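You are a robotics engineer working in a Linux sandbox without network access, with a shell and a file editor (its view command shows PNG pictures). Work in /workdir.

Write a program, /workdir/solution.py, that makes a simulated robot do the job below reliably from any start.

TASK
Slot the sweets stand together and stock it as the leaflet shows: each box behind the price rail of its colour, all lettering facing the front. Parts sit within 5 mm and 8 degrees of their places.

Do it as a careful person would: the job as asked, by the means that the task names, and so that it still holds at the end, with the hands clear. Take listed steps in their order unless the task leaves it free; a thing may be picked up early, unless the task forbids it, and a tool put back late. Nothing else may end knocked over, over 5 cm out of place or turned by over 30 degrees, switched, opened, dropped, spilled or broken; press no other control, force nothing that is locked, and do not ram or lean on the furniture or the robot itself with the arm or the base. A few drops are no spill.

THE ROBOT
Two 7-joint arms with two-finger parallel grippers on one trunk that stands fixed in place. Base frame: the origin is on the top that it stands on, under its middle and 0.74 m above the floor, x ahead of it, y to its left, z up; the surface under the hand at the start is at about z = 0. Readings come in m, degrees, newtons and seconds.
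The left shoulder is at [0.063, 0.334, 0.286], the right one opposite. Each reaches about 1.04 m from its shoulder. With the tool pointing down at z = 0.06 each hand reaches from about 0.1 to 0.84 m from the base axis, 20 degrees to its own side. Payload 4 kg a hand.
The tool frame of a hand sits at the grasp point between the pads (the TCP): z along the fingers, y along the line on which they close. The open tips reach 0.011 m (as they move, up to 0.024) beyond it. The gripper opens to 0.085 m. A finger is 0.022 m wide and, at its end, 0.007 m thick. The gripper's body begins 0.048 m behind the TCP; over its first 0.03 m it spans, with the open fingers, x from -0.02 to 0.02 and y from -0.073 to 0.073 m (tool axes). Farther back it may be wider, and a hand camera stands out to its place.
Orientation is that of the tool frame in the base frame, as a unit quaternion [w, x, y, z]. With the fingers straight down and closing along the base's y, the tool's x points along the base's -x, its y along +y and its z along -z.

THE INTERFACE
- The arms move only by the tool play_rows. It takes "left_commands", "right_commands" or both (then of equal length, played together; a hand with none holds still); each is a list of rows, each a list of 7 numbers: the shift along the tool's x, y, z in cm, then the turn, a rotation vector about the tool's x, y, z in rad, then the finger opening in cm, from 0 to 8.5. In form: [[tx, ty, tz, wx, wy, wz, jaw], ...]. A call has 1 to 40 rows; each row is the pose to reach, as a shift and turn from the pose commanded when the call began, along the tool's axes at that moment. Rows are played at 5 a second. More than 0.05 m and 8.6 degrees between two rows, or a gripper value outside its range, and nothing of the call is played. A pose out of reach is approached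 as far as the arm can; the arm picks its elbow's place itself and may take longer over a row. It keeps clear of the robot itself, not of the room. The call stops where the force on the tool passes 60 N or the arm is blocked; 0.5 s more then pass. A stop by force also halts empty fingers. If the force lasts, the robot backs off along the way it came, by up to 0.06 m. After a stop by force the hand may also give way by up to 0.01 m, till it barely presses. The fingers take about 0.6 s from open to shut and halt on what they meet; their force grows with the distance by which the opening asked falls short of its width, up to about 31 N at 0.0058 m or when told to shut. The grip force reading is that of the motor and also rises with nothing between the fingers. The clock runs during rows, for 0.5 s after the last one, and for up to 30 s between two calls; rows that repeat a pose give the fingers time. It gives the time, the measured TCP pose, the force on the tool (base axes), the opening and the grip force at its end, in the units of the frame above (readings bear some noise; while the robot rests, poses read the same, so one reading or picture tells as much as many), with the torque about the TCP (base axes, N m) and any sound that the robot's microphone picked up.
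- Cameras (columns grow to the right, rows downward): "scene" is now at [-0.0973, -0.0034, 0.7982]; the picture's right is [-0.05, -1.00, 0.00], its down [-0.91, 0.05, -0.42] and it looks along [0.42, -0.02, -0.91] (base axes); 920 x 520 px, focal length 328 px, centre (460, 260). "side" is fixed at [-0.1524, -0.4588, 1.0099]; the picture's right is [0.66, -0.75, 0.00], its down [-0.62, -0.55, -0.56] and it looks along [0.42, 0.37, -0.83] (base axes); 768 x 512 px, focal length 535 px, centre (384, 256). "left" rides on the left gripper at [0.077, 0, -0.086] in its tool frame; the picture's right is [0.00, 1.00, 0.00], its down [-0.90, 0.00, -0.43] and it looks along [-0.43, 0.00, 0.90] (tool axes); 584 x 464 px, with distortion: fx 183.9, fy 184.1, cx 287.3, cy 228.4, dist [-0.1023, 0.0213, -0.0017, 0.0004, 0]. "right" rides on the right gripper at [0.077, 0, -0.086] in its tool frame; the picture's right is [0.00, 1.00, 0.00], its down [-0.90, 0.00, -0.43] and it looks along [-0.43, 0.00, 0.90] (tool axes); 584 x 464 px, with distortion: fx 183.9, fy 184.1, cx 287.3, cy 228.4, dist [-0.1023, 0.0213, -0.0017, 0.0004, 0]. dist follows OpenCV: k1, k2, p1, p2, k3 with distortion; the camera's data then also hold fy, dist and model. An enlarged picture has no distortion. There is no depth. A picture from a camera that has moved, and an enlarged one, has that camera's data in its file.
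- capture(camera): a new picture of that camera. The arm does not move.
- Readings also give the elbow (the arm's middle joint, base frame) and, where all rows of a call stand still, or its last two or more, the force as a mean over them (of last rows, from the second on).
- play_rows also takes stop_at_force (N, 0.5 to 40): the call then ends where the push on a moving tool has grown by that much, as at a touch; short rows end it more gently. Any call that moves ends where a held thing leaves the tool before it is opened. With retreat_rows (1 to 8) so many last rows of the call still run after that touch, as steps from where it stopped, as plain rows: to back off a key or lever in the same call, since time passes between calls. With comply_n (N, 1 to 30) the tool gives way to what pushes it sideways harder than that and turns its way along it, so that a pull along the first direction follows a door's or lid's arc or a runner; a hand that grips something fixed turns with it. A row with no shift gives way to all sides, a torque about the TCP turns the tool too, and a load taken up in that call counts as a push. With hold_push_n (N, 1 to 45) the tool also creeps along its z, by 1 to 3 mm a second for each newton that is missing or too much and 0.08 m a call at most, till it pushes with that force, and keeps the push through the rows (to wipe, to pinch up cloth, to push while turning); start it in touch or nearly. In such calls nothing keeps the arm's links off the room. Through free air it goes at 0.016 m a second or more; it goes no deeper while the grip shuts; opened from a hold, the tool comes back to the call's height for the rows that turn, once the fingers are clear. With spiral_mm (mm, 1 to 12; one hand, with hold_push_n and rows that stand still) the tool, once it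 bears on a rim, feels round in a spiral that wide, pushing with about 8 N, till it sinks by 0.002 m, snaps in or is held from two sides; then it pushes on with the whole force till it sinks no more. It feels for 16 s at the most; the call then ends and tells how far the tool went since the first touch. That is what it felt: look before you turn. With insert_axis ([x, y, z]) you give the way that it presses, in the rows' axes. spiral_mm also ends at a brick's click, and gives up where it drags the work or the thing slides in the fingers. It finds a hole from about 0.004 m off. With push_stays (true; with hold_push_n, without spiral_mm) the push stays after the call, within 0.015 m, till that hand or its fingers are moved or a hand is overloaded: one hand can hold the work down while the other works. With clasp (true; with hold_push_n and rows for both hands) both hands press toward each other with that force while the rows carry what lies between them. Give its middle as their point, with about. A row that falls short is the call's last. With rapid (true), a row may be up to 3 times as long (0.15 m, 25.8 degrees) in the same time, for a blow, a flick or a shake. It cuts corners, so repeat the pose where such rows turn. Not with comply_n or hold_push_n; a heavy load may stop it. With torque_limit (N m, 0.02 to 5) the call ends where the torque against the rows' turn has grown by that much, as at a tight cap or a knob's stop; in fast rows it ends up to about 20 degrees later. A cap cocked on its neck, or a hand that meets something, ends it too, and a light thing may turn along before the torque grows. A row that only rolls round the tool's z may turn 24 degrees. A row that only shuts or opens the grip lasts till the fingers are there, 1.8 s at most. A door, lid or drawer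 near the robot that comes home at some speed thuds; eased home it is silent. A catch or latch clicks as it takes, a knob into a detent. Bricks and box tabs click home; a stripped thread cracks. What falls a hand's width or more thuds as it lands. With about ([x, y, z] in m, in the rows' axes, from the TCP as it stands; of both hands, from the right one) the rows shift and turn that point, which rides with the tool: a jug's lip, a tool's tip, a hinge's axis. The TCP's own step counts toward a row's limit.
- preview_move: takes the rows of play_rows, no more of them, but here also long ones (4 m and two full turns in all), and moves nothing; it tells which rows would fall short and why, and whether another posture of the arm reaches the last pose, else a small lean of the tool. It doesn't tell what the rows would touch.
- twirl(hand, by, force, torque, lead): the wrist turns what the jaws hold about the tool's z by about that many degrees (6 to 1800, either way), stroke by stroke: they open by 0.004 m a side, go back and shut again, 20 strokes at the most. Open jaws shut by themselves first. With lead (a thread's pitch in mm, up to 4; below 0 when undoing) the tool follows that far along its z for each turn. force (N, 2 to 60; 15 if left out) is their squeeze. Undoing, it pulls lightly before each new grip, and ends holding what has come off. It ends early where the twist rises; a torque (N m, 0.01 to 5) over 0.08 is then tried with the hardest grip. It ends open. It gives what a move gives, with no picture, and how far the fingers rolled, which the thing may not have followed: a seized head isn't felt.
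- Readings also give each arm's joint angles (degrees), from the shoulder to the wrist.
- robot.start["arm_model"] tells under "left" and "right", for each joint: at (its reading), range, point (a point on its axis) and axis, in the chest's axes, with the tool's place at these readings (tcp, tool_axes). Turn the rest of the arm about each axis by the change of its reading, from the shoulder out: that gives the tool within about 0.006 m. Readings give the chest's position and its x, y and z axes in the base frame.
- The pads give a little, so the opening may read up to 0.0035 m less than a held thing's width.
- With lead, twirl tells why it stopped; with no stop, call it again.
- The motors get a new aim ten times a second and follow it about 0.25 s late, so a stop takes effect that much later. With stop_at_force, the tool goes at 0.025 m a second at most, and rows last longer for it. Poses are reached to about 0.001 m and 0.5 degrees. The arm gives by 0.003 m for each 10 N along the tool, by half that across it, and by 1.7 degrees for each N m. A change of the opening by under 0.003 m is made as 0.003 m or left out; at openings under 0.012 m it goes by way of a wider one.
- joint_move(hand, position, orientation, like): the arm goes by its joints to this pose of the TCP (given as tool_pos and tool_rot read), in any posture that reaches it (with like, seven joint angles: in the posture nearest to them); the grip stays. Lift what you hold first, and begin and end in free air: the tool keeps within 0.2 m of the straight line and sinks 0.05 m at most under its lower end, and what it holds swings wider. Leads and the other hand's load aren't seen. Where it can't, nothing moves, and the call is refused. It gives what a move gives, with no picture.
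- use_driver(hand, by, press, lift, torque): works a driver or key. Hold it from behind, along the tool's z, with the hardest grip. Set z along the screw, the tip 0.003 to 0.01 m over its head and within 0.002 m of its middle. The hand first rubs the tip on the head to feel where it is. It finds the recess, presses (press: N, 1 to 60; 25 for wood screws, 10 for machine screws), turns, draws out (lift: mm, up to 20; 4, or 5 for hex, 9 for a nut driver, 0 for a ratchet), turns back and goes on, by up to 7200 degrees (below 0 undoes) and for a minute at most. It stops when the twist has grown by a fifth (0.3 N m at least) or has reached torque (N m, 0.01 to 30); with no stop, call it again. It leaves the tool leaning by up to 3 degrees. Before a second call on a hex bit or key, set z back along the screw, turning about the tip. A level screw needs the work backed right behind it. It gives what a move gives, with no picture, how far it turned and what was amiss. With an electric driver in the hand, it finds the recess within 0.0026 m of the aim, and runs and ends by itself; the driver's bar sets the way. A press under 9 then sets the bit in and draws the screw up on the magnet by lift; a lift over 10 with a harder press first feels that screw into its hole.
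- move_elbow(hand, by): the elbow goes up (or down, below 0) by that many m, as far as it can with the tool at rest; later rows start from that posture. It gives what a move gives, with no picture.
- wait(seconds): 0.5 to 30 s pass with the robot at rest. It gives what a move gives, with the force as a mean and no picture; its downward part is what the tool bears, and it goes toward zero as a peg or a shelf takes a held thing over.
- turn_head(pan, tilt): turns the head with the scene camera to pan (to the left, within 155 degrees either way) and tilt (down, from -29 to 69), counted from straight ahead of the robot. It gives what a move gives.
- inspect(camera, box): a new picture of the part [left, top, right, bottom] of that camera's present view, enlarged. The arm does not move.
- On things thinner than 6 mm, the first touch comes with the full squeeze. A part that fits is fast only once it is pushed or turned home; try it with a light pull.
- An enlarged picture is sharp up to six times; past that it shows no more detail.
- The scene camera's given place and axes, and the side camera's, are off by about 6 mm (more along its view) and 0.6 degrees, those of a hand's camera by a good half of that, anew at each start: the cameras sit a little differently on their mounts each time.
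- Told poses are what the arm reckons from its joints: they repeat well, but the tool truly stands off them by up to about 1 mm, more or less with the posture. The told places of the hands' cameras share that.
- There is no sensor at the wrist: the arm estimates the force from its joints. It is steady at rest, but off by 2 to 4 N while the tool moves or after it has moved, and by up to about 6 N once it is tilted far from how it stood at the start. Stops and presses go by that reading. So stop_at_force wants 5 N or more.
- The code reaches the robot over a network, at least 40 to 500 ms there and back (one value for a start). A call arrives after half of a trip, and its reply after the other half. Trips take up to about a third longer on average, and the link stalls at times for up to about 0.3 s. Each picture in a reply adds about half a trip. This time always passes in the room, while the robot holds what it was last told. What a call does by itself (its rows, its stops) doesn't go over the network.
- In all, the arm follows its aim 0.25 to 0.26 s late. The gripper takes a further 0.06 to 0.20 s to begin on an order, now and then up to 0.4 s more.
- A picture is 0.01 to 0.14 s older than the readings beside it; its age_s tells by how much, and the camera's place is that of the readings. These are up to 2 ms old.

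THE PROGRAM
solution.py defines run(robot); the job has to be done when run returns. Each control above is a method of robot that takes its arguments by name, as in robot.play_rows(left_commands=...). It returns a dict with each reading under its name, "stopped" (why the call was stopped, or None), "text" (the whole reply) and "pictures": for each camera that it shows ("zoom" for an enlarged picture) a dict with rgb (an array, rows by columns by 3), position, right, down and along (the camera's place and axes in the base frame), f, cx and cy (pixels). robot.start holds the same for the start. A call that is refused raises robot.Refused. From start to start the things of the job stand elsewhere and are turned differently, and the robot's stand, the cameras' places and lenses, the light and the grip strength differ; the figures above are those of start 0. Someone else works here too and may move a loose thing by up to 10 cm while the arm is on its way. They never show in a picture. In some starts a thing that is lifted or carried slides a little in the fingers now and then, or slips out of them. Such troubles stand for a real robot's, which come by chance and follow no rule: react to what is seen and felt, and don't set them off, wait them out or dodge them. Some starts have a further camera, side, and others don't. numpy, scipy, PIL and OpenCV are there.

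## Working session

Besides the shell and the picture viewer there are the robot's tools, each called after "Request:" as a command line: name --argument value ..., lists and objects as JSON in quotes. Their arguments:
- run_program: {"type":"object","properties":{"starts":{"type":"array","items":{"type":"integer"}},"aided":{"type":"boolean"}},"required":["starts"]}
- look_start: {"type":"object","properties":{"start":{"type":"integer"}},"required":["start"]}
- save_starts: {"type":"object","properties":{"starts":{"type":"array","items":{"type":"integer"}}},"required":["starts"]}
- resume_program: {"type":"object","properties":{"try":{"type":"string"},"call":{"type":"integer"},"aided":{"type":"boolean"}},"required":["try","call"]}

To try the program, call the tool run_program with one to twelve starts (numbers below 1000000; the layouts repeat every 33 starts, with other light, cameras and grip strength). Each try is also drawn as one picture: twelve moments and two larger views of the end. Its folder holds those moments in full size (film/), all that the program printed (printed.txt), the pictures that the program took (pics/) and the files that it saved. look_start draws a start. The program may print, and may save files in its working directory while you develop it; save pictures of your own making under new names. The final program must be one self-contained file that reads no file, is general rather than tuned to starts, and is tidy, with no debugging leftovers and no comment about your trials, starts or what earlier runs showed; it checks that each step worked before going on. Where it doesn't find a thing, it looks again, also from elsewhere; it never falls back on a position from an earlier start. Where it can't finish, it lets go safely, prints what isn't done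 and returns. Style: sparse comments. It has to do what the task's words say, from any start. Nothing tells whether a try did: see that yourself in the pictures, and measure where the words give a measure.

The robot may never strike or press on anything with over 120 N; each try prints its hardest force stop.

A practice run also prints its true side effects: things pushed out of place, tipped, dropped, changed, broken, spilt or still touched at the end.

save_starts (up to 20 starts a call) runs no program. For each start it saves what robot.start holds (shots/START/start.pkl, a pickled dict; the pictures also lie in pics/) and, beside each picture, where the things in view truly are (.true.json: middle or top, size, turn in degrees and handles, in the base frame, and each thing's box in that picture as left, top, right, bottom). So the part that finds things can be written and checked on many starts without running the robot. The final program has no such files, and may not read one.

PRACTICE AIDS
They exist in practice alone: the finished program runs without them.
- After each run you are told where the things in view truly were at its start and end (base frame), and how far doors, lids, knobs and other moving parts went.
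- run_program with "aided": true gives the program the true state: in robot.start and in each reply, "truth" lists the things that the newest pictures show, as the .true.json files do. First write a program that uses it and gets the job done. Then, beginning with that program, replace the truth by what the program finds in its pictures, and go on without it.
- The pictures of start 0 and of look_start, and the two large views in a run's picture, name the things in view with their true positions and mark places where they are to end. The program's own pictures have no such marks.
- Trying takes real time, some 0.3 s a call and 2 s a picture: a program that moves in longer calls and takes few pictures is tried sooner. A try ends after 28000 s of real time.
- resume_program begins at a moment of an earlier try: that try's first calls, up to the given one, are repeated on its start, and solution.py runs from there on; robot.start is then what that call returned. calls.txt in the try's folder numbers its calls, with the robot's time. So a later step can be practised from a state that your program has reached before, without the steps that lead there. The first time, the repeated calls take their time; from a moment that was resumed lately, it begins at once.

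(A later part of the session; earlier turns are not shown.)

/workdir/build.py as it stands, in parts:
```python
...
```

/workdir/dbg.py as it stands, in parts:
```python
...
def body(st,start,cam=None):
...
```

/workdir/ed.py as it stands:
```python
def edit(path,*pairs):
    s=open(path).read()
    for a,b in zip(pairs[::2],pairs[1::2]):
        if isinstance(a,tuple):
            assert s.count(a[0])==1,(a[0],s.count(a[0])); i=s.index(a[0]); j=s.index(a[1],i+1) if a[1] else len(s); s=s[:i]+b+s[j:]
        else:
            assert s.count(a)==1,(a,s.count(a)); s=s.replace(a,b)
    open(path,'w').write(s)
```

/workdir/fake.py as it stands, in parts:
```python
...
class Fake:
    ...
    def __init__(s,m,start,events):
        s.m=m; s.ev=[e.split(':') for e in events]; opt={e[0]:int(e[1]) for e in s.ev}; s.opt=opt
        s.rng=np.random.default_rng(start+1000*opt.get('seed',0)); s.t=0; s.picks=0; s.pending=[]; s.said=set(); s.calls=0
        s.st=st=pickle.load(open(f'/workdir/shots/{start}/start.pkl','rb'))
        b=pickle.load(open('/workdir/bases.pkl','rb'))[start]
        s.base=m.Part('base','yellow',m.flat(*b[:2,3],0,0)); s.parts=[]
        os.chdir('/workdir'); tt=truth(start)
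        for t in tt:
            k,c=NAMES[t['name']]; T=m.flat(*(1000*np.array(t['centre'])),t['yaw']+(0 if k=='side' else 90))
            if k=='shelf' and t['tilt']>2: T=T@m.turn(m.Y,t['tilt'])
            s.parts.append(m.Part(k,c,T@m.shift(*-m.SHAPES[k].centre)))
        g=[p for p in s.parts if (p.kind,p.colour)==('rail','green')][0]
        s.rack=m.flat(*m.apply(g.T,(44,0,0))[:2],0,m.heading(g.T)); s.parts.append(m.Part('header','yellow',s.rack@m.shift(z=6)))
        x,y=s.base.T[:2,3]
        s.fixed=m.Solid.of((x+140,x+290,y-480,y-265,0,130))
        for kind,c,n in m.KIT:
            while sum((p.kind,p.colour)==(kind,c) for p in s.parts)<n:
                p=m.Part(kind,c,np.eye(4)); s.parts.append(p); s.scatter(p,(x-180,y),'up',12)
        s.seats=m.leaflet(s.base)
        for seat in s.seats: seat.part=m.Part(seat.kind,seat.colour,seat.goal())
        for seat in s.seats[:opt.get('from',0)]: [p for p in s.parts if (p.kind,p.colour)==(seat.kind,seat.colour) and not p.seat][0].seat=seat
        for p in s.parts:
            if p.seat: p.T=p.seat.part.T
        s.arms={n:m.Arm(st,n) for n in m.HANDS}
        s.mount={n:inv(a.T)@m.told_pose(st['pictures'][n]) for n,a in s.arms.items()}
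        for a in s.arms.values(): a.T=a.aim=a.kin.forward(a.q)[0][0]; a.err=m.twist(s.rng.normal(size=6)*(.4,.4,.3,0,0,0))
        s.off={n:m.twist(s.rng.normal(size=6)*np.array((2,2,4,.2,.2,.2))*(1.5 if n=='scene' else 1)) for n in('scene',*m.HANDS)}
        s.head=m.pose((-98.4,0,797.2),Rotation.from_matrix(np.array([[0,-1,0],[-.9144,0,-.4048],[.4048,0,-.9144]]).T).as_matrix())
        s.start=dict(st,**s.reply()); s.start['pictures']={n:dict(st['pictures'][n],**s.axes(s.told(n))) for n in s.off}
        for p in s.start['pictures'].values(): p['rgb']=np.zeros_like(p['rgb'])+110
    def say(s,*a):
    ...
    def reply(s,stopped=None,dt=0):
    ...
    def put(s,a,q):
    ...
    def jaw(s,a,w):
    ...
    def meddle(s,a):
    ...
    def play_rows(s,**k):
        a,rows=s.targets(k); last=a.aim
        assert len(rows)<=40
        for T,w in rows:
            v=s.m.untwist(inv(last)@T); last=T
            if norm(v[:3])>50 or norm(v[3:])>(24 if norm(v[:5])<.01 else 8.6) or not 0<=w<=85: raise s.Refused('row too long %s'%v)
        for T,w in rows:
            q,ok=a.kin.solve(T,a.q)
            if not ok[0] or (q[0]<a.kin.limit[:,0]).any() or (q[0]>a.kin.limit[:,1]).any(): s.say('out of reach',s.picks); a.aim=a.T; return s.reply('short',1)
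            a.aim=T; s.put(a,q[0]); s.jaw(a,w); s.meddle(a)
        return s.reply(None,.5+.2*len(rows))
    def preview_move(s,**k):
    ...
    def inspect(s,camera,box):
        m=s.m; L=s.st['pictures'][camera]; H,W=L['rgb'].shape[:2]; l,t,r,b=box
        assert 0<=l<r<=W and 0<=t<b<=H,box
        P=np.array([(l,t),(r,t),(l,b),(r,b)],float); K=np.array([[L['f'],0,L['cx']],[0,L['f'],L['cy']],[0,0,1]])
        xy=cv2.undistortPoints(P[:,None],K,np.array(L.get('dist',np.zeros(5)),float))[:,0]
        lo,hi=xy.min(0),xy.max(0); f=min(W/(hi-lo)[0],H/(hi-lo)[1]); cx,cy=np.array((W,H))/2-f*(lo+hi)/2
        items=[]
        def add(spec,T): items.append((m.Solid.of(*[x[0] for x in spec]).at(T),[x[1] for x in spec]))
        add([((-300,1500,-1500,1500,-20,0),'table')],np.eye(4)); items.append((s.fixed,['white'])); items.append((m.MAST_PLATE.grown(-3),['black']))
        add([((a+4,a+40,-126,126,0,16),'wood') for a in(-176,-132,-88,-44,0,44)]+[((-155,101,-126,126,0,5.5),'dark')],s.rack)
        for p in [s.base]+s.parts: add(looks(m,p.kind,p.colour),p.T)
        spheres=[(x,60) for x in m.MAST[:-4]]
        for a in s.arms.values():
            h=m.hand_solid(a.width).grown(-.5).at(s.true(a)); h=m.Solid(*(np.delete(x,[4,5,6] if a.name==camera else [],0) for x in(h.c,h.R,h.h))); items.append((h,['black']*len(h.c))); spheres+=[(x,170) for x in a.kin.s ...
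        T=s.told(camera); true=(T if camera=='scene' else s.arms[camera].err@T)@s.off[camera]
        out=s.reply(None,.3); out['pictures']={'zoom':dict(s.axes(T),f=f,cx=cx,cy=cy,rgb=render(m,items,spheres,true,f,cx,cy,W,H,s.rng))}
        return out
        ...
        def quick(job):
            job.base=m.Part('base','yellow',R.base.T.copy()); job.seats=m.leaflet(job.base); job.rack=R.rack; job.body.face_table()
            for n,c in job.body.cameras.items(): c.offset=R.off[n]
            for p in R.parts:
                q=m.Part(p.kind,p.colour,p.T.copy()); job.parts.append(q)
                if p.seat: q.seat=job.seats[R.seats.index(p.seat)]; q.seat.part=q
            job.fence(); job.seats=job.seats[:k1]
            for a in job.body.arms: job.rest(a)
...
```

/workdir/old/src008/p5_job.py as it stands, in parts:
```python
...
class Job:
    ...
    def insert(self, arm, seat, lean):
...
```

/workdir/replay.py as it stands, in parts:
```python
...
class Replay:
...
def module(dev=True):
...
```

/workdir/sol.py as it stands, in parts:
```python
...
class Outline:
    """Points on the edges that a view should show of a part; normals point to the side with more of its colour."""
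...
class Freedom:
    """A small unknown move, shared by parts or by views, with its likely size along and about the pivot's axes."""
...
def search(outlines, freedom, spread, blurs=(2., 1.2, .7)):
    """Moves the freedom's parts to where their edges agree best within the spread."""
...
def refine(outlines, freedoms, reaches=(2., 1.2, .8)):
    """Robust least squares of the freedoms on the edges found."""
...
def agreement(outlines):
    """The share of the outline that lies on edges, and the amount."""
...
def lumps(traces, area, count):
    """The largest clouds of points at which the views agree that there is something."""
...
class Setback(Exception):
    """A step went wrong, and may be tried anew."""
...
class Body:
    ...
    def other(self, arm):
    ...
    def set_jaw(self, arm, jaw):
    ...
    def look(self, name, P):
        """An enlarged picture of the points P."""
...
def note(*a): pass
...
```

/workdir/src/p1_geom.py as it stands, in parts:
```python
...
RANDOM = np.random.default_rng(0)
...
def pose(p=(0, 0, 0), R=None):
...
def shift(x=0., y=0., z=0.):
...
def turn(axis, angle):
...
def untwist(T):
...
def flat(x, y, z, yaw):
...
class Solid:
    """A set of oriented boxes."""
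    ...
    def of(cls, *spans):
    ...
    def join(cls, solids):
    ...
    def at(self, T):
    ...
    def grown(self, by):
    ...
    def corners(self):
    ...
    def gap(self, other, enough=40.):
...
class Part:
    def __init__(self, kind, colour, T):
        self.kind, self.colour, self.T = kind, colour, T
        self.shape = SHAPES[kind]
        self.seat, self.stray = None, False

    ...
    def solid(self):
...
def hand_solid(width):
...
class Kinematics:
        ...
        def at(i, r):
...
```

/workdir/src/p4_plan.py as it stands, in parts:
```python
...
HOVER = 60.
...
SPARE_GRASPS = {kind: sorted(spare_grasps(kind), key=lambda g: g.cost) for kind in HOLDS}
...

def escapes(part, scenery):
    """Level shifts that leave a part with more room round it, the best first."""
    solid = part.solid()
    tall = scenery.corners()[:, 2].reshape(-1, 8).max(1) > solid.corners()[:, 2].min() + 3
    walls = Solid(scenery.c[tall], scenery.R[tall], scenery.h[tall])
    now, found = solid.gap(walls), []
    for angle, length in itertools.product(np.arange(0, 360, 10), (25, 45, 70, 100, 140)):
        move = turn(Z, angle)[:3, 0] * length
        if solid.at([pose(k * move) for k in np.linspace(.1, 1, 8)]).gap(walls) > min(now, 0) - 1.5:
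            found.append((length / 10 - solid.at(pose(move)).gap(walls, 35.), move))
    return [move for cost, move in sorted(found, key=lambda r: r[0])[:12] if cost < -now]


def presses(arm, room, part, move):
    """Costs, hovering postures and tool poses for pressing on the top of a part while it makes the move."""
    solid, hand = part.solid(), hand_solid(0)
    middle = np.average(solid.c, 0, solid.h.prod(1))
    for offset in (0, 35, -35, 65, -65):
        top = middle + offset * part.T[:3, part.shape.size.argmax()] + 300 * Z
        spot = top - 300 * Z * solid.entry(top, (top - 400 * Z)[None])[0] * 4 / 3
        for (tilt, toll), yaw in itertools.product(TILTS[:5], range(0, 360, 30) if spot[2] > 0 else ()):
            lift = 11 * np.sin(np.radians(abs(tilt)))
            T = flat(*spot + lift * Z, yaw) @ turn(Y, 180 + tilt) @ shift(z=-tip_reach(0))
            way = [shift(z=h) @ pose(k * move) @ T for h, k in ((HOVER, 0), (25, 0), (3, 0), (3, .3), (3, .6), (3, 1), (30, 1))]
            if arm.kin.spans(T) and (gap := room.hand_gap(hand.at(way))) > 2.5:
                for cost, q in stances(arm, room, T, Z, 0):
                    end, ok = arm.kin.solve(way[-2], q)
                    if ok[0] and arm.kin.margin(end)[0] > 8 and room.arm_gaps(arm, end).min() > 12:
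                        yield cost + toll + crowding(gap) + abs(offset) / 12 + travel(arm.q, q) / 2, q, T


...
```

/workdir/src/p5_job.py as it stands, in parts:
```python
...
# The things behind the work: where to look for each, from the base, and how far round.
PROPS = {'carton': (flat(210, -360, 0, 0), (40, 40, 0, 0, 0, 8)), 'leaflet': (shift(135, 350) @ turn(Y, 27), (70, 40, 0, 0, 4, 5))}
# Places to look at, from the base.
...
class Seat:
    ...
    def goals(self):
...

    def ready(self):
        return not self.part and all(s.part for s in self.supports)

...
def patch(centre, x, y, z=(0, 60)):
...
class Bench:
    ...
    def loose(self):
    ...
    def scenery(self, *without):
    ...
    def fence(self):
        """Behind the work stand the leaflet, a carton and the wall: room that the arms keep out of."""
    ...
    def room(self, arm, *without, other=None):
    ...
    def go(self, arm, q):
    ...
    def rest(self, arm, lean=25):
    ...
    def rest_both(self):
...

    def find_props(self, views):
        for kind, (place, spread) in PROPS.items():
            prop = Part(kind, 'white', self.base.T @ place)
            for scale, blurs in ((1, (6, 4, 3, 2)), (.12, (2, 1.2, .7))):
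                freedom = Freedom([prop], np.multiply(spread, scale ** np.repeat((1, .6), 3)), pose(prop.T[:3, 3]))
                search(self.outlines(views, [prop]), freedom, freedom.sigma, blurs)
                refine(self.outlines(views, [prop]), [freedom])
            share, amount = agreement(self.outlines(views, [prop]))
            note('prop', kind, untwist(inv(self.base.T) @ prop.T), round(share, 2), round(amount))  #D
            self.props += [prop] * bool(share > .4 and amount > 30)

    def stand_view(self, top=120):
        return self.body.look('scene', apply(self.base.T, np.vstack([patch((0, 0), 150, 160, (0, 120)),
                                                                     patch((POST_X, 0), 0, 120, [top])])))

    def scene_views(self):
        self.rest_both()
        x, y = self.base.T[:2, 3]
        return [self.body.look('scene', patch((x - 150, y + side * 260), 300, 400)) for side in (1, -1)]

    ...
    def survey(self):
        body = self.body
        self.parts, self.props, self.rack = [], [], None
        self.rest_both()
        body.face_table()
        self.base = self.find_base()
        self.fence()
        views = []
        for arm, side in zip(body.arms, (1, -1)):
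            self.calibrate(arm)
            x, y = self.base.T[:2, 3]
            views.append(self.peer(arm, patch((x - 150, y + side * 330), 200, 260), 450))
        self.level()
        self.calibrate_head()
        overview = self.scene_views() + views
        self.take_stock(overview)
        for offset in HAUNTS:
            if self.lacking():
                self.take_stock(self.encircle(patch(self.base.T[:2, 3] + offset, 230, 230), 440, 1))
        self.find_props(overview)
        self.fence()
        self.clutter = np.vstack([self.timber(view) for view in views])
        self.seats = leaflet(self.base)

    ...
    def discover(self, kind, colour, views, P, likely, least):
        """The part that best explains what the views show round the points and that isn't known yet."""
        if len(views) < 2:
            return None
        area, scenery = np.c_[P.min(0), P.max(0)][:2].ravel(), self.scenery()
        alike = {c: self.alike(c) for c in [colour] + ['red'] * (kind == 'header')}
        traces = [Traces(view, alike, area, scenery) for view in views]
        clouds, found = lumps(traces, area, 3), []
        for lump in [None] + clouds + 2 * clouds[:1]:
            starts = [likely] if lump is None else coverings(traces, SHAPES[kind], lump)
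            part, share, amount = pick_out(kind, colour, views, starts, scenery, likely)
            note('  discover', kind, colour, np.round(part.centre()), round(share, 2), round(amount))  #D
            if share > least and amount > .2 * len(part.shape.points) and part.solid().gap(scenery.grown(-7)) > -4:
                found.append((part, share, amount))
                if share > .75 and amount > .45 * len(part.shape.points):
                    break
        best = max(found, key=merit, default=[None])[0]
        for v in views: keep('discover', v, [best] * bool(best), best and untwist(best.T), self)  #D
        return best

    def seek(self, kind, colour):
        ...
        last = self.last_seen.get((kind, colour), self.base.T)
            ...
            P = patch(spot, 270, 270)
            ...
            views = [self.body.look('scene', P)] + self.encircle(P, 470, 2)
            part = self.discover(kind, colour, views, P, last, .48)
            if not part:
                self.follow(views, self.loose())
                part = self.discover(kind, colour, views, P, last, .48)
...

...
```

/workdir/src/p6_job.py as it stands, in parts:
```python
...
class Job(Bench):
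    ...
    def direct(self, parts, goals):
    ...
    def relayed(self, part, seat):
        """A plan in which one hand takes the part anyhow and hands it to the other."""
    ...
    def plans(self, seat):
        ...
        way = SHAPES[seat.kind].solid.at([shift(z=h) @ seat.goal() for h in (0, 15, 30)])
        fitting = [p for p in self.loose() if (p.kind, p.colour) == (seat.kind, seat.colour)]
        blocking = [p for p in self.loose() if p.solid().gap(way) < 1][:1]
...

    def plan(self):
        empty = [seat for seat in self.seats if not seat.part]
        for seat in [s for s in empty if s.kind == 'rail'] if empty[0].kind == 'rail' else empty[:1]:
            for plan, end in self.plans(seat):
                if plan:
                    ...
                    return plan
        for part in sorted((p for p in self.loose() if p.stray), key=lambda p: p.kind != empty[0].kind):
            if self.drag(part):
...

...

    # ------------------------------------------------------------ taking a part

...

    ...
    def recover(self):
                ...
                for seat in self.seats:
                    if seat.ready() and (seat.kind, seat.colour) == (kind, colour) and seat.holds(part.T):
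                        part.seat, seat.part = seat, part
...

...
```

```bash
cd /workdir && cat > /tmp/e3.py <<'EOF'
from ed import edit
edit('src/p5_job.py',
"part.solid().gap(scenery.grown(-7)) > -4:", "part.solid().gap(kindred) > -2.5:",
"        clouds, found = lumps(traces, area, 3), []\n", "        clouds, found = lumps(traces, area, 3), []\n        kindred = Solid.join(p.solid() for p in self.parts if p.kind == kind)\n")
edit('fake.py',
"s.fixed=m.Solid.of((x+140,x+290,y-480,y-265,0,130))", "s.props=[m.Part('carton','white',s.base.T@m.flat(208,-360,0,4)),m.Part('leaflet','white',s.base.T@m.flat(150,350,0,-2)@m.turn(m.Y,27))]; s.fixed=m.Solid.join(p.solid() for p in s.props)",
"items.append((s.fixed,['white']))", "items.append((s.fixed,['white']*2))",
"job.fence(); job.seats", "job.props=list(R.props); job.fence(); job.seats",
"""            a.aim=T; s.put(a,q[0]); s.jaw(a,w); s.meddle(a)
""", """            if a.jaw==0 and not a.held:
                hand=s.m.hand_solid(0).at(a.err@T); under=[p for p in s.parts if hand.gap(p.solid())<(2 if k.get('hold_push_n') else 0)]
                if under and k.get('stop_at_force'): a.aim=a.T; return s.reply('force',1)
                for p in under*bool(k.get('hold_push_n')): p.T=s.m.pose((T-a.T)[:3,3]*(1,1,0))@p.T; s.say('DRAGGED',p)
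            a.aim=T; s.put(a,q[0]); s.jaw(a,w); s.meddle(a)
""")
EOF
PYTHONPATH=/workdir python3 /tmp/e3.py && python3 build.py dev && cat fk.sh && cat > /tmp/pr.py <<'EOF'
import sys,os; sys.path.insert(0,'/workdir')
import replay,numpy as np
os.makedirs('/tmp/pr%s'%sys.argv[1],exist_ok=True); os.chdir('/tmp/pr%s'%sys.argv[1])
for d in sys.argv[1:]:
    m=replay.module(); m.keep=lambda *a,**k:None; replay.LOOSE=True
    m.note=lambda *a: a[0]=='prop' and print(d,*a,flush=True)
    j=m.Job(replay.Replay('/workdir/runs/'+d))
    try: j.survey()
    except BaseException as e: print(d,'EXC',repr(e))
EOF
(python3 /tmp/pr.py 011_start33 011_start35 011_start36 011_start37 011_start38 011_start39 012_start66 012_start69 > /tmp/c1.txt 2>&1 & python3 /tmp/pr.py 011_start40 011_start41 011_start42 011_start44 011_start46 011_start48 012_start73 012_start77 > /tmp/c2.txt 2>&1; wait); cat /tmp/c1.txt /tmp/c2.txt
```

```text
#!/bin/bash
# fk.sh < lines of arguments
export OMP_NUM_THREADS=1
xargs -P2 -I{} bash -c 'o=$(timeout 400 python3 fake.py {} 2>&1); d=out/$(echo {} | tr " " _ | tr -d :); echo "$o" | grep -vE "^The stand|^sim" | cut -c1-170 | tr "\n" "|" | sed "s/RESULT//; s/  SIM //g; s/[][,\x27]//g; s/  */ /g"; echo " $(echo "$o" | grep -oE "cpu [0-9]+") $(grep -c SETBACK $d/log.txt)sb $(grep -c taking $d/log.txt)ho $(grep -c ASIDE $d/log.txt)as"'
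011_start33 prop carton [ 207.41 -360.22    0.      0.     -0.      3.63] 0.68 81
011_start33 prop leaflet [163.42 340.21   2.48   0.61  21.48  -2.43] 0.91 50
011_start35 prop carton [ 207.68 -360.39    0.     -0.      0.      3.79] 0.82 101
011_start35 prop leaflet [136.31 344.96   0.09  -0.83  23.48   3.14] 0.92 58
011_start36 prop carton [ 208.85 -359.99   -0.     -0.      0.      2.22] 0.62 50
011_start36 prop leaflet [120.84 361.28  -0.54   0.68  24.91  -2.57] 0.94 58
011_start37 prop carton [ 205.   -360.17    0.      0.     -0.      3.3 ] 0.59 70
011_start37 prop leaflet [122.43 356.64  -0.4   -0.11  25.4    0.41] 0.78 45
011_start38 prop carton [ 207.73 -360.28   -0.     -0.      0.      3.82] 0.73 80
011_start38 prop leaflet [149.59 322.29   0.48   0.83  24.36  -3.25] 0.96 53
011_start39 prop carton [ 207.39 -360.7    -0.      0.     -0.      3.54] 0.77 80
011_start39 prop leaflet [137.07 335.85   0.15   0.17  22.13  -0.69] 0.85 45
012_start66 prop carton [ 206.34 -359.89    0.      0.      0.      3.34] 0.78 82
012_start66 prop leaflet [162.68 340.12   2.29   0.57  22.01  -2.06] 0.69 34
012_start69 prop carton [ 207.99 -360.29    0.      0.      0.      3.87] 0.89 78
012_start69 prop leaflet [119.37 361.04  -0.03   0.63  26.67  -2.6 ] 0.91 53
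011_start40 prop carton [ 203.98 -360.12    0.     -0.      0.      3.56] 0.56 48
011_start40 prop leaflet [124.8  347.63  -0.73   0.67  23.88  -2.47] 0.82 58
011_start41 prop carton [ 212.09 -363.2     0.      0.     -0.     -0.73] 0.63 65
011_start41 prop leaflet [104.14 336.71  -1.15  -2.3   25.15   8.71] 0.93 56
011_start42 prop carton [ 207.27 -359.33    0.     -0.     -0.      3.89] 0.82 55
011_start42 prop leaflet [ 96.77 388.25   1.48   2.1   29.69  -8.86] 0.53 35
011_start44 prop carton [ 206.97 -359.5     0.     -0.      0.      3.91] 0.7 96
011_start44 prop leaflet [133.19 384.07  -0.06   1.01  25.47  -4.04] 0.88 61
011_start46 prop carton [ 203.67 -360.42    0.     -0.      0.      1.32] 0.67 51
011_start46 prop leaflet [170.88 322.75   1.3    0.05  24.84  -0.3 ] 0.7 33
011_start48 prop carton [ 205.95 -359.98    0.     -0.      0.      5.16] 0.48 62
011_start48 prop leaflet [ 48.63 399.18   5.31   0.1   30.67  -0.32] 0.72 61
012_start73 prop carton [ 204.62 -364.31    0.     -0.      0.     -1.83] 0.47 39
012_start73 prop leaflet [124.66 347.62  -0.38   0.64  24.56  -2.44] 0.72 51
012_start77 prop carton [ 207.09 -360.79    0.      0.      0.      4.32] 0.57 73
012_start77 prop leaflet [133.08 384.35  -0.08   1.    24.41  -3.81] 0.77 53
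```

```bash
cd /workdir && cat > /tmp/e4.py <<'EOF'
from ed import edit
edit('src/p5_job.py',
"(shift(135, 350) @ turn(Y, 27), (70, 40, 0, 0, 4, 5))}", "(shift(115, 355) @ turn(Y, 25), (85, 60, 0, 0, 3, 12))}",
('''    def find_props(''', '''    def stand_view('''), '''    def find_props(self, views):
        """Measures the things behind the work, where the views show them better than earlier ones."""
        for kind, (place, spread) in PROPS.items():
            known = [p for p in self.props if p.kind == kind]
            prop, others = Part(kind, 'white', self.base.T @ place), self.scenery(*known)
            for scale, blurs in ((1, (8, 5, 3, 2)), (.12, (2, 1.2, .7))):
                freedom = Freedom([prop], np.multiply(spread, scale ** np.repeat((1, .6), 3)), pose(prop.T[:3, 3]))
                outlines = [Outline(view, prop, others) for view in views]
                search(outlines, freedom, freedom.sigma, blurs)
                refine(outlines, [freedom])
            share, prop.amount = agreement(outlines)
            note('prop', kind, untwist(inv(self.base.T) @ prop.T), round(share, 2), round(prop.amount))  #D
            if share > .45 and prop.amount > max([30] + [p.amount for p in known]):
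                self.props = [p for p in self.props if p not in known] + [prop]
        self.fence()

''',
'''        self.find_props(overview)
        self.fence()
''', '''        self.rest_both()
        self.find_props([body.look('scene', patch(self.base.T[:2, 3] + (200, 50), 120, 560, (0, 250)))] + overview)
''',
'''            part = self.discover(kind, colour, views, P, last, .48)
            if not part:
''', '''            self.find_props(views)
            part = self.discover(kind, colour, views, P, last, .48)
            if not part:
''')
edit('src/p1_geom.py', "self.seat, self.stray = None, False", "self.seat, self.stray, self.amount = None, False, 0")
EOF
PYTHONPATH=/workdir python3 /tmp/e4.py && python3 build.py dev && printf '%s\n' "4 from:5 upto:6 drop:1:front" "8 from:8 upto:9 drop:1:back" "8 from:6 upto:9 drop:1:front" "8 from:16 upto:17 drop:1:down" "11 from:6 upto:9 drop:1:front" "3 upto:3 drop:1:left" | ./fk.sh
```

```text
12 DROP red rail back 346. -355. 2.|52 DRAGGED red rail| 8 from:8 upto:9 drop:1:back seated 9 of 9 picks 4 calls 113| cpu 21 2sb 1ho 1as
14 DROP yellow header front 385. -10. 3.|Not done: header. Last trouble: there is no way to bring the header to its place.| 4 from:5 upto:6 drop:1:front seated 5 of 6 picks 2 calls 62| cpu 22 8sb 0ho 1as
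12 DROP blue rail front 177. -492. 2.|75 DRAGGED blue rail|Not done: blue rail. | 8 from:6 upto:9 drop:1:front seated 8 of 9 picks 3 calls 108| cpu 25 9sb 0ho 0as
13 DROP blue rail front 393. -132. 2.| 11 from:6 upto:9 drop:1:front seated 9 of 9 picks 5 calls 107| cpu 17 1sb 1ho 0as
13 DROP red box down 268. -141. 28.|Not done: middle red box. | 8 from:16 upto:17 drop:1:down seated 16 of 17 picks 1 calls 171| cpu 42 8sb 0ho 0as
11 DROP tan side left 262. -790. 4.| 3 upto:3 drop:1:left seated 3 of 3 picks 5 calls 110| cpu 16 1sb 1ho 0as
```

```bash
cd /workdir && for d in 4_from5_upto6_drop1front 8_from6_upto9_drop1front 8_from16_upto17_drop1down; do echo == $d; grep -E "drag|SETBACK|discover [a-z]+ [a-z]+ \[|SIM|lost|plan" out/$d/log.txt | grep -v keep | sed -E 's/ +/ /g; s/\[ /[/g; s/ [0-9]+s [0-9]+s\]/]/' | cut -c1-140 | head -16; done; python3 mont.py 3 .7 $(ls out/4_from5_upto6_drop1front/k*discover* | tail -3) $(ls out/8_from6_upto9_drop1front/k*discover* | tail -3) $(ls out/8_from16_upto17_drop1down/k*discover* | tail -3)
```

```text
== 4_from5_upto6_drop1front
[4] plan header left cost 2.1 at [378. -182. 6. 0. 0. 11.] G [0. 0. 52.] [0. 0. -1.] [0. -1. 0.] 5 22 0 25 
[14] SIM DROP yellow header front [385. -10. 3.]
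[15] SETBACK the yellow header slipped out of the left hand
[17] lost yellow header [503. 163. 321.]
[24] discover header yellow [503. 163. 322.] 0.02 2
[24] discover header yellow [385. -10. 2.] 0.84 177
[32] discover header yellow [385. -10. 3.] 0.76 200
[34] plan ASIDE [160. -76.63 0. 0. 0. 0. ] left cost 1.3 at [266. 38. 2. 0. -0. -8.] G [0. 0. 50.] [0. 0. -1.] [-1. 0. 0.] 40 54 0 25 
[49] SETBACK there is no way to bring the header to its place
[53] SETBACK there is no way to bring the header to its place
[55] SETBACK there is no way to bring the header to its place
[57] SETBACK there is no way to bring the header to its place
[59] SETBACK there is no way to bring the header to its place
[61] SETBACK there is no way to bring the header to its place
[63] SETBACK there is no way to bring the header to its place
== 8_from6_upto9_drop1front
[4] plan blue rail right cost 13.0 at [268. -489. 10. 0. 0. -5.] G [0. -6. 38.] [0. 0.26 -0.97] [0. -1. -0.3] 4 20 4 25 
[12] SIM DROP blue rail front [177. -492. 2.]
[13] SETBACK the blue rail slipped out of the right hand
[15] lost blue rail [448. -146. 289.]
[23] discover rail blue [446. -145. 286.] 0.0 0
[23] discover rail blue [181. -478. 15.] 0.69 43
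[23] discover rail blue [180. -482. 9.] 0.77 50
[30] discover rail blue [176. -492. 2.] 0.97 148
[32] plan green rail right cost 6.6 at [356. -497. 10. -0. -0. -5.] G [0. 0. 36.] [0. 0. -1.] [0. -1. 0.] 4 20 0 25 
[52] plan red rail right cost 12.0 at [311. -493. 10. -0. 0. -5.] G [0. 0. 36.] [0. 0. -1.] [0. -1. 0.] 4 20 0 25 
[72] drag blue rail right [-21.65 12.5 0. ] [182. -502. 30. -139. 80. 37.]
[77] SIM DRAGGED blue rail
[78] dragged [-19.12 12.46 10.24 0. -0. -0. ] [0 0 0]
[79] SETBACK there is no way to bring the blue rail to its place
[81] lost blue rail [155. -479. 2.]
[88] discover rail blue [154. -480. 2.] 0.97 97
== 8_from16_upto17_drop1down
[4] plan middle red box left cost 2.7 at [248. -95. 0. 0. 0. -9.] G [0. 0. 50.] [0. 0. -1.] [-1. 0. 0.] 40 54 0 25 
[13] SIM DROP red box down [268. -141. 28.]
[14] SETBACK the red box slipped out of the left hand
[16] lost red box [356. -146. 234.]
[23] discover box red [356. -146. 233.] 0.0 0
[23] discover box red [268. -141. 28.] 0.97 109
[29] discover box red [268. -141. 28.] 0.97 93
[31] plan middle red box left cost 9.4 at [268. -141. 56. 120. 134. 0.] G [0. 0. 10.] [0. 0. 1.] [0. -1. 0.] 30 44 0 25 RELAY
[35] lost red box [268. -141. 28.]
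[35] SETBACK a part is not where it was
[43] discover box red [268. -141. 28.] 0.99 105
[49] discover box red [268. -141. 28.] 0.96 91
[51] plan middle red box left cost 9.4 at [268. -141. 56. 120. 134. 0.] G [0. 0. 10.] [0. 0. 1.] [0. -1. 0.] 30 44 0 25 RELAY
[55] lost red box [268. -141. 28.]
[55] SETBACK a part is not where it was
[63] discover box red [268. -141. 28.] 0.99 105
```

View /workdir/m.png

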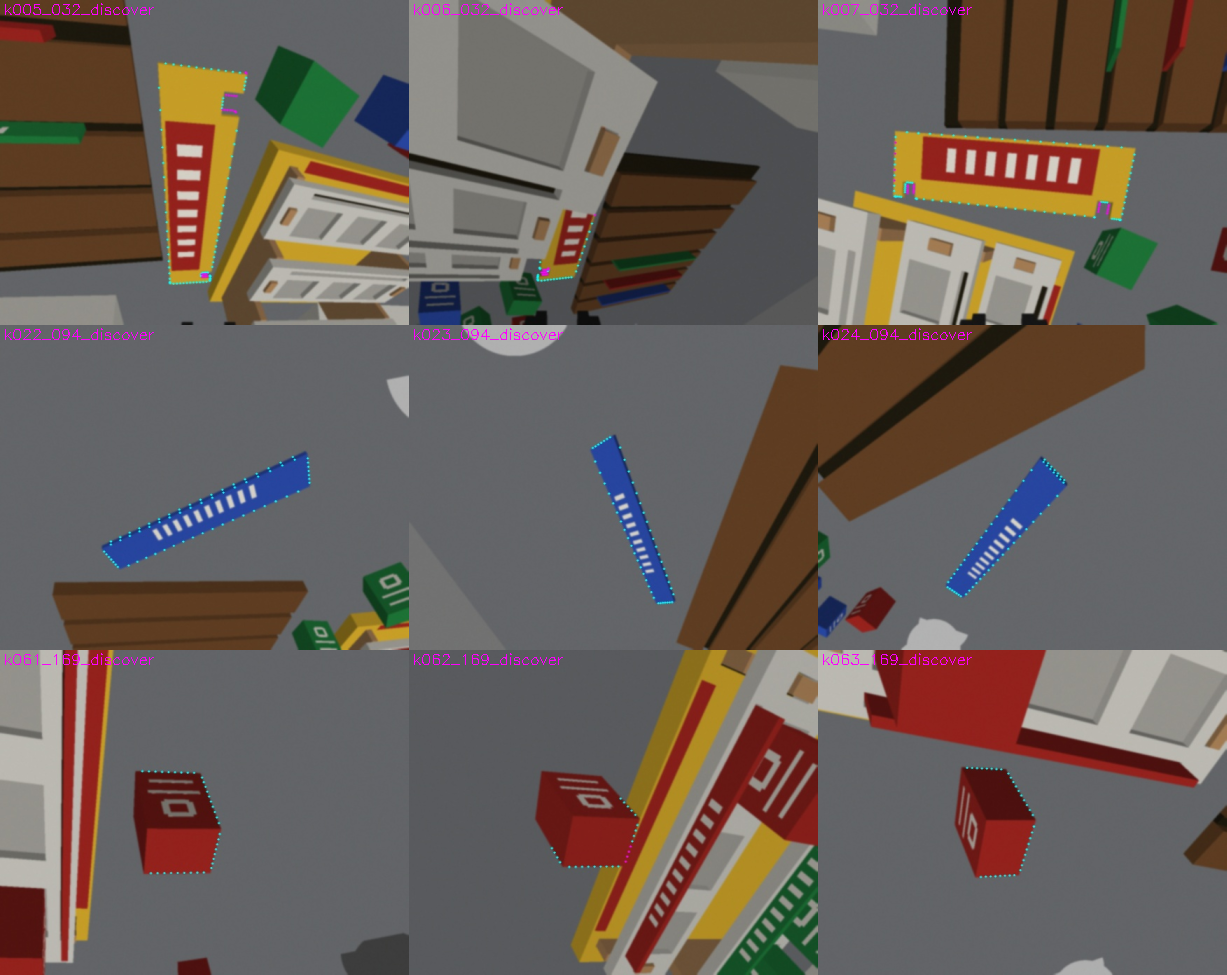

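```bash
cd /workdir && cat > /tmp/e5.py <<'EOF'
from ed import edit
edit('src/p4_plan.py',
('''def escapes(''', '''def presses('''), '''def escapes(part, room):
    """Level shifts that a part is free to make and that leave room for the fingers, the short and roomy ones first."""
    solid, scenery, found = part.solid(), room.solid, []
    tall = scenery.corners()[:, 2].reshape(-1, 8).max(1) > solid.corners()[:, 2].min() + 3
    walls = Solid(scenery.c[tall], scenery.R[tall], scenery.h[tall])
    holds = [hand_solid(g.openings[0]).at(shift(z=2) @ part.T @ g.G) for g in SPARE_GRASPS[part.kind]
             if (part.T @ g.G)[2, 2] < -.8][:120:3]
    for angle in range(0, 360, 10):
        for length in range(20, 201, 20):
            move = turn(Z, angle)[:3, 0] * length
            if solid.at([pose(move * (1 - k / length)) for k in (0, 10)]).gap(walls) < min(solid.gap(walls), 0) - 2:
                break
            roomy = np.mean([hand.at(pose(move)).gap(walls, 8.) > 7 for hand in holds] or [0])
            found += [(length / 100 - np.sqrt(roomy) + RANDOM.uniform(0, .5), move)] * bool(roomy)
    return [move for _, move in sorted(found, key=lambda r: r[0])]


''')
edit('src/p6_job.py',
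('''        for part in sorted((p for p in self.loose() if p.stray)''', '''    # ------------------------------------------------------------ taking a part'''),
'''        any(self.drag(part, seat) for seat in due for part in self.loose() if part.stray and seat.takes(part))
        raise Setback(f'there is no way to bring the {empty[0].name} to its place')

    def drag(self, part, seat):
        """Draws a part that offers no hold into the open, with the shut fingertips pressed on it."""
        body, lying = self.body, part.T
        rooms = {arm: self.room(arm, part, other=body.other(arm).rest()) for arm in body.arms}
        for move in escapes(part, rooms[body.arms[0]])[:40]:
            part.T = pose(move) @ lying
            useful = self.direct([part], seat.goals()) or self.relayed(part, seat)
            part.T = lying
            options = [(*way, arm) for arm in body.arms if useful for way in presses(arm, rooms[arm], part, move)]
            if options:
                _, q, T, arm = min(options, key=lambda o: o[0])
                note('drag', part, arm.name, move, np.round(untwist(T)))  #D
                self.rest(body.other(arm))
                body.set_jaw(arm, 0)
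                self.go(arm, q)
                self.handled = part
                body.move(arm, shift(z=12) @ T)
                if not body.move(arm, shift(z=-5) @ T, 3, stop_at_force=5) and (arm.T - T)[2, 3] < 6:
                    body.move(arm, pose(move) @ arm.aim, 6, hold_push_n=7)
                    note('  dragged', untwist(inv(T) @ arm.T), arm.force)  #D
                    part.T, arm.aim = pose(move) @ part.T, arm.T
                body.move(arm, shift(z=HOVER) @ arm.aim, 20)
                return True
        return False

''',
'''        for seat in [s for s in empty if s.kind == 'rail'] if empty[0].kind == 'rail' else empty[:1]:
''', '''        due = [s for s in empty if s.kind == 'rail'] if empty[0].kind == 'rail' else empty[:1]
        for seat in due:
''',
"if (p.kind, p.colour) == (seat.kind, seat.colour)]", "if seat.takes(p)]",
"if seat.ready() and (seat.kind, seat.colour) == (kind, colour) and seat.holds(part.T):", "if seat.ready() and seat.takes(part) and seat.holds(part.T):")
edit('src/p5_job.py', '''    def ready(self):''', '''    def takes(self, part):
        return (part.kind, part.colour) == (self.kind, self.colour)

    def ready(self):''')
EOF
PYTHONPATH=/workdir python3 /tmp/e5.py && python3 build.py dev && printf '%s\n' "4 from:5 upto:6 drop:1:front" "8 from:6 upto:9 drop:1:front" | ./fk.sh; grep -E "^\[3[0-5] " out/8_from16_upto17_drop1down/log.txt | cut -c1-200;  python3 mont.py 3 1 $(ls out/8_from16_upto17_drop1down/k*pick* | head -3)
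```

```text
12 DROP blue rail front 177. -492. 2.|75 DRAGGED blue rail| 8 from:6 upto:9 drop:1:front seated 9 of 9 picks 5 calls 132| cpu 25 2sb 1ho 0as
14 DROP yellow header front 385. -10. 3.|52 DRAGGED yellow header| 4 from:5 upto:6 drop:1:front seated 6 of 6 picks 4 calls 103| cpu 35 2sb 1ho 1as
[31 52s 7s]   anchor [  0.96 485.57   0.43   0.04]
[31 52s 7s]     orient blue rail [ 0.06 -0.05 -0.02 -0.02]
[31 52s 7s]   sits blue rail 0.97 34 [ 0.03 -0.04 -0.04  0.09 -0.25  0.03]
[31 52s 7s]     orient green rail [ 0.08 -0.07 -0.02 -0.02]
[31 52s 7s]   sits green rail 0.94 33 [ 0.07 -0.01 -0.01  0.06  0.    0.05]
[31 52s 7s]     orient blue box [ 0.41 -0.04 -0.04  0.33]
[31 52s 7s]   sits left blue box 1.0 25 [ 0.13 -0.26  0.04 -0.05  0.05 -0.09]
[31 52s 7s]     orient blue box [ 0.41 -0.06 -0.06  0.33]
[31 52s 7s]   sits middle blue box 1.0 25 [ 0.07 -0.23  0.03 -0.06  0.02 -0.02]
[31 52s 7s]     orient green box [ 0.45 -0.   -0.    0.37]
[31 52s 7s]   sits left green box 1.0 26 [ 0.41 -0.32  0.08 -0.1   0.06  0.03]
[31 52s 7s]     orient green box [ 0.45 -0.01 -0.01  0.37]
[31 52s 7s]   sits middle green box 1.0 26 [ 0.31 -0.33  0.07 -0.17  0.06  0.25]
[31 52s 7s]     orient green box [ 0.43 -0.02 -0.02  0.35]
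[31 52s 7s]   sits right green box 1.0 26 [ 0.28 -0.29  0.08 -0.11  0.07  0.09]
[31 52s 7s]     orient red rail [ 0.05 -0.03 -0.02 -0.02]
[31 52s 7s]   sits red rail 0.94 33 [ 0.   -0.04 -0.02  0.07  0.38  0.  ]
[31 52s 7s]     orient red box [ 0.37 -0.06 -0.06  0.29]
[31 52s 7s]   sits left red box 1.0 26 [ 0.21 -0.32  0.04 -0.12  0.07  0.11]
[31 52s 7s]     orient yellow header [ 0.3  -0.36 -0.02 -0.02]
[31 52s 7s]   sits header 0.89 80 [ 0.01  0.06 -0.2  -0.08 -0.01 -0.08]
[31 52s 7s]     orient blue box [ 0.41 -0.07 -0.07  0.33]
[31 52s 7s]   sits right blue box 1.0 25 [ 0.08 -0.26  0.03 -0.15 -0.03  0.51]
[31 52s 7s] keep 8 audit []
[31 52s 8s] plan middle red box left cost 9.4 at [ 268. -141.   56.  120.  134.    0.] G [ 0.  0. 10.] [0. 0. 1.] [ 0. -1.  0.] 30 44 0 25 RELAY
[32 53s 8s] route left 0 2 0 [ 66.  40.   0.  89.   0.  52. 108.] joints
[35 58s 9s]   track red box [ 0.4  21.84] [ 1.39  7.57 -0.76 -0.01 -0.06 -0.42]
[35 58s 9s] keep 9 pick None
[35 58s 9s]   lost red box [ 268. -141.   28.]
[35 58s 9s] SETBACK a part is not where it was
[35 58s 9s] route left 0 2 0 [  0. -25.   0.  70.   0. 105.  90.] joints
```

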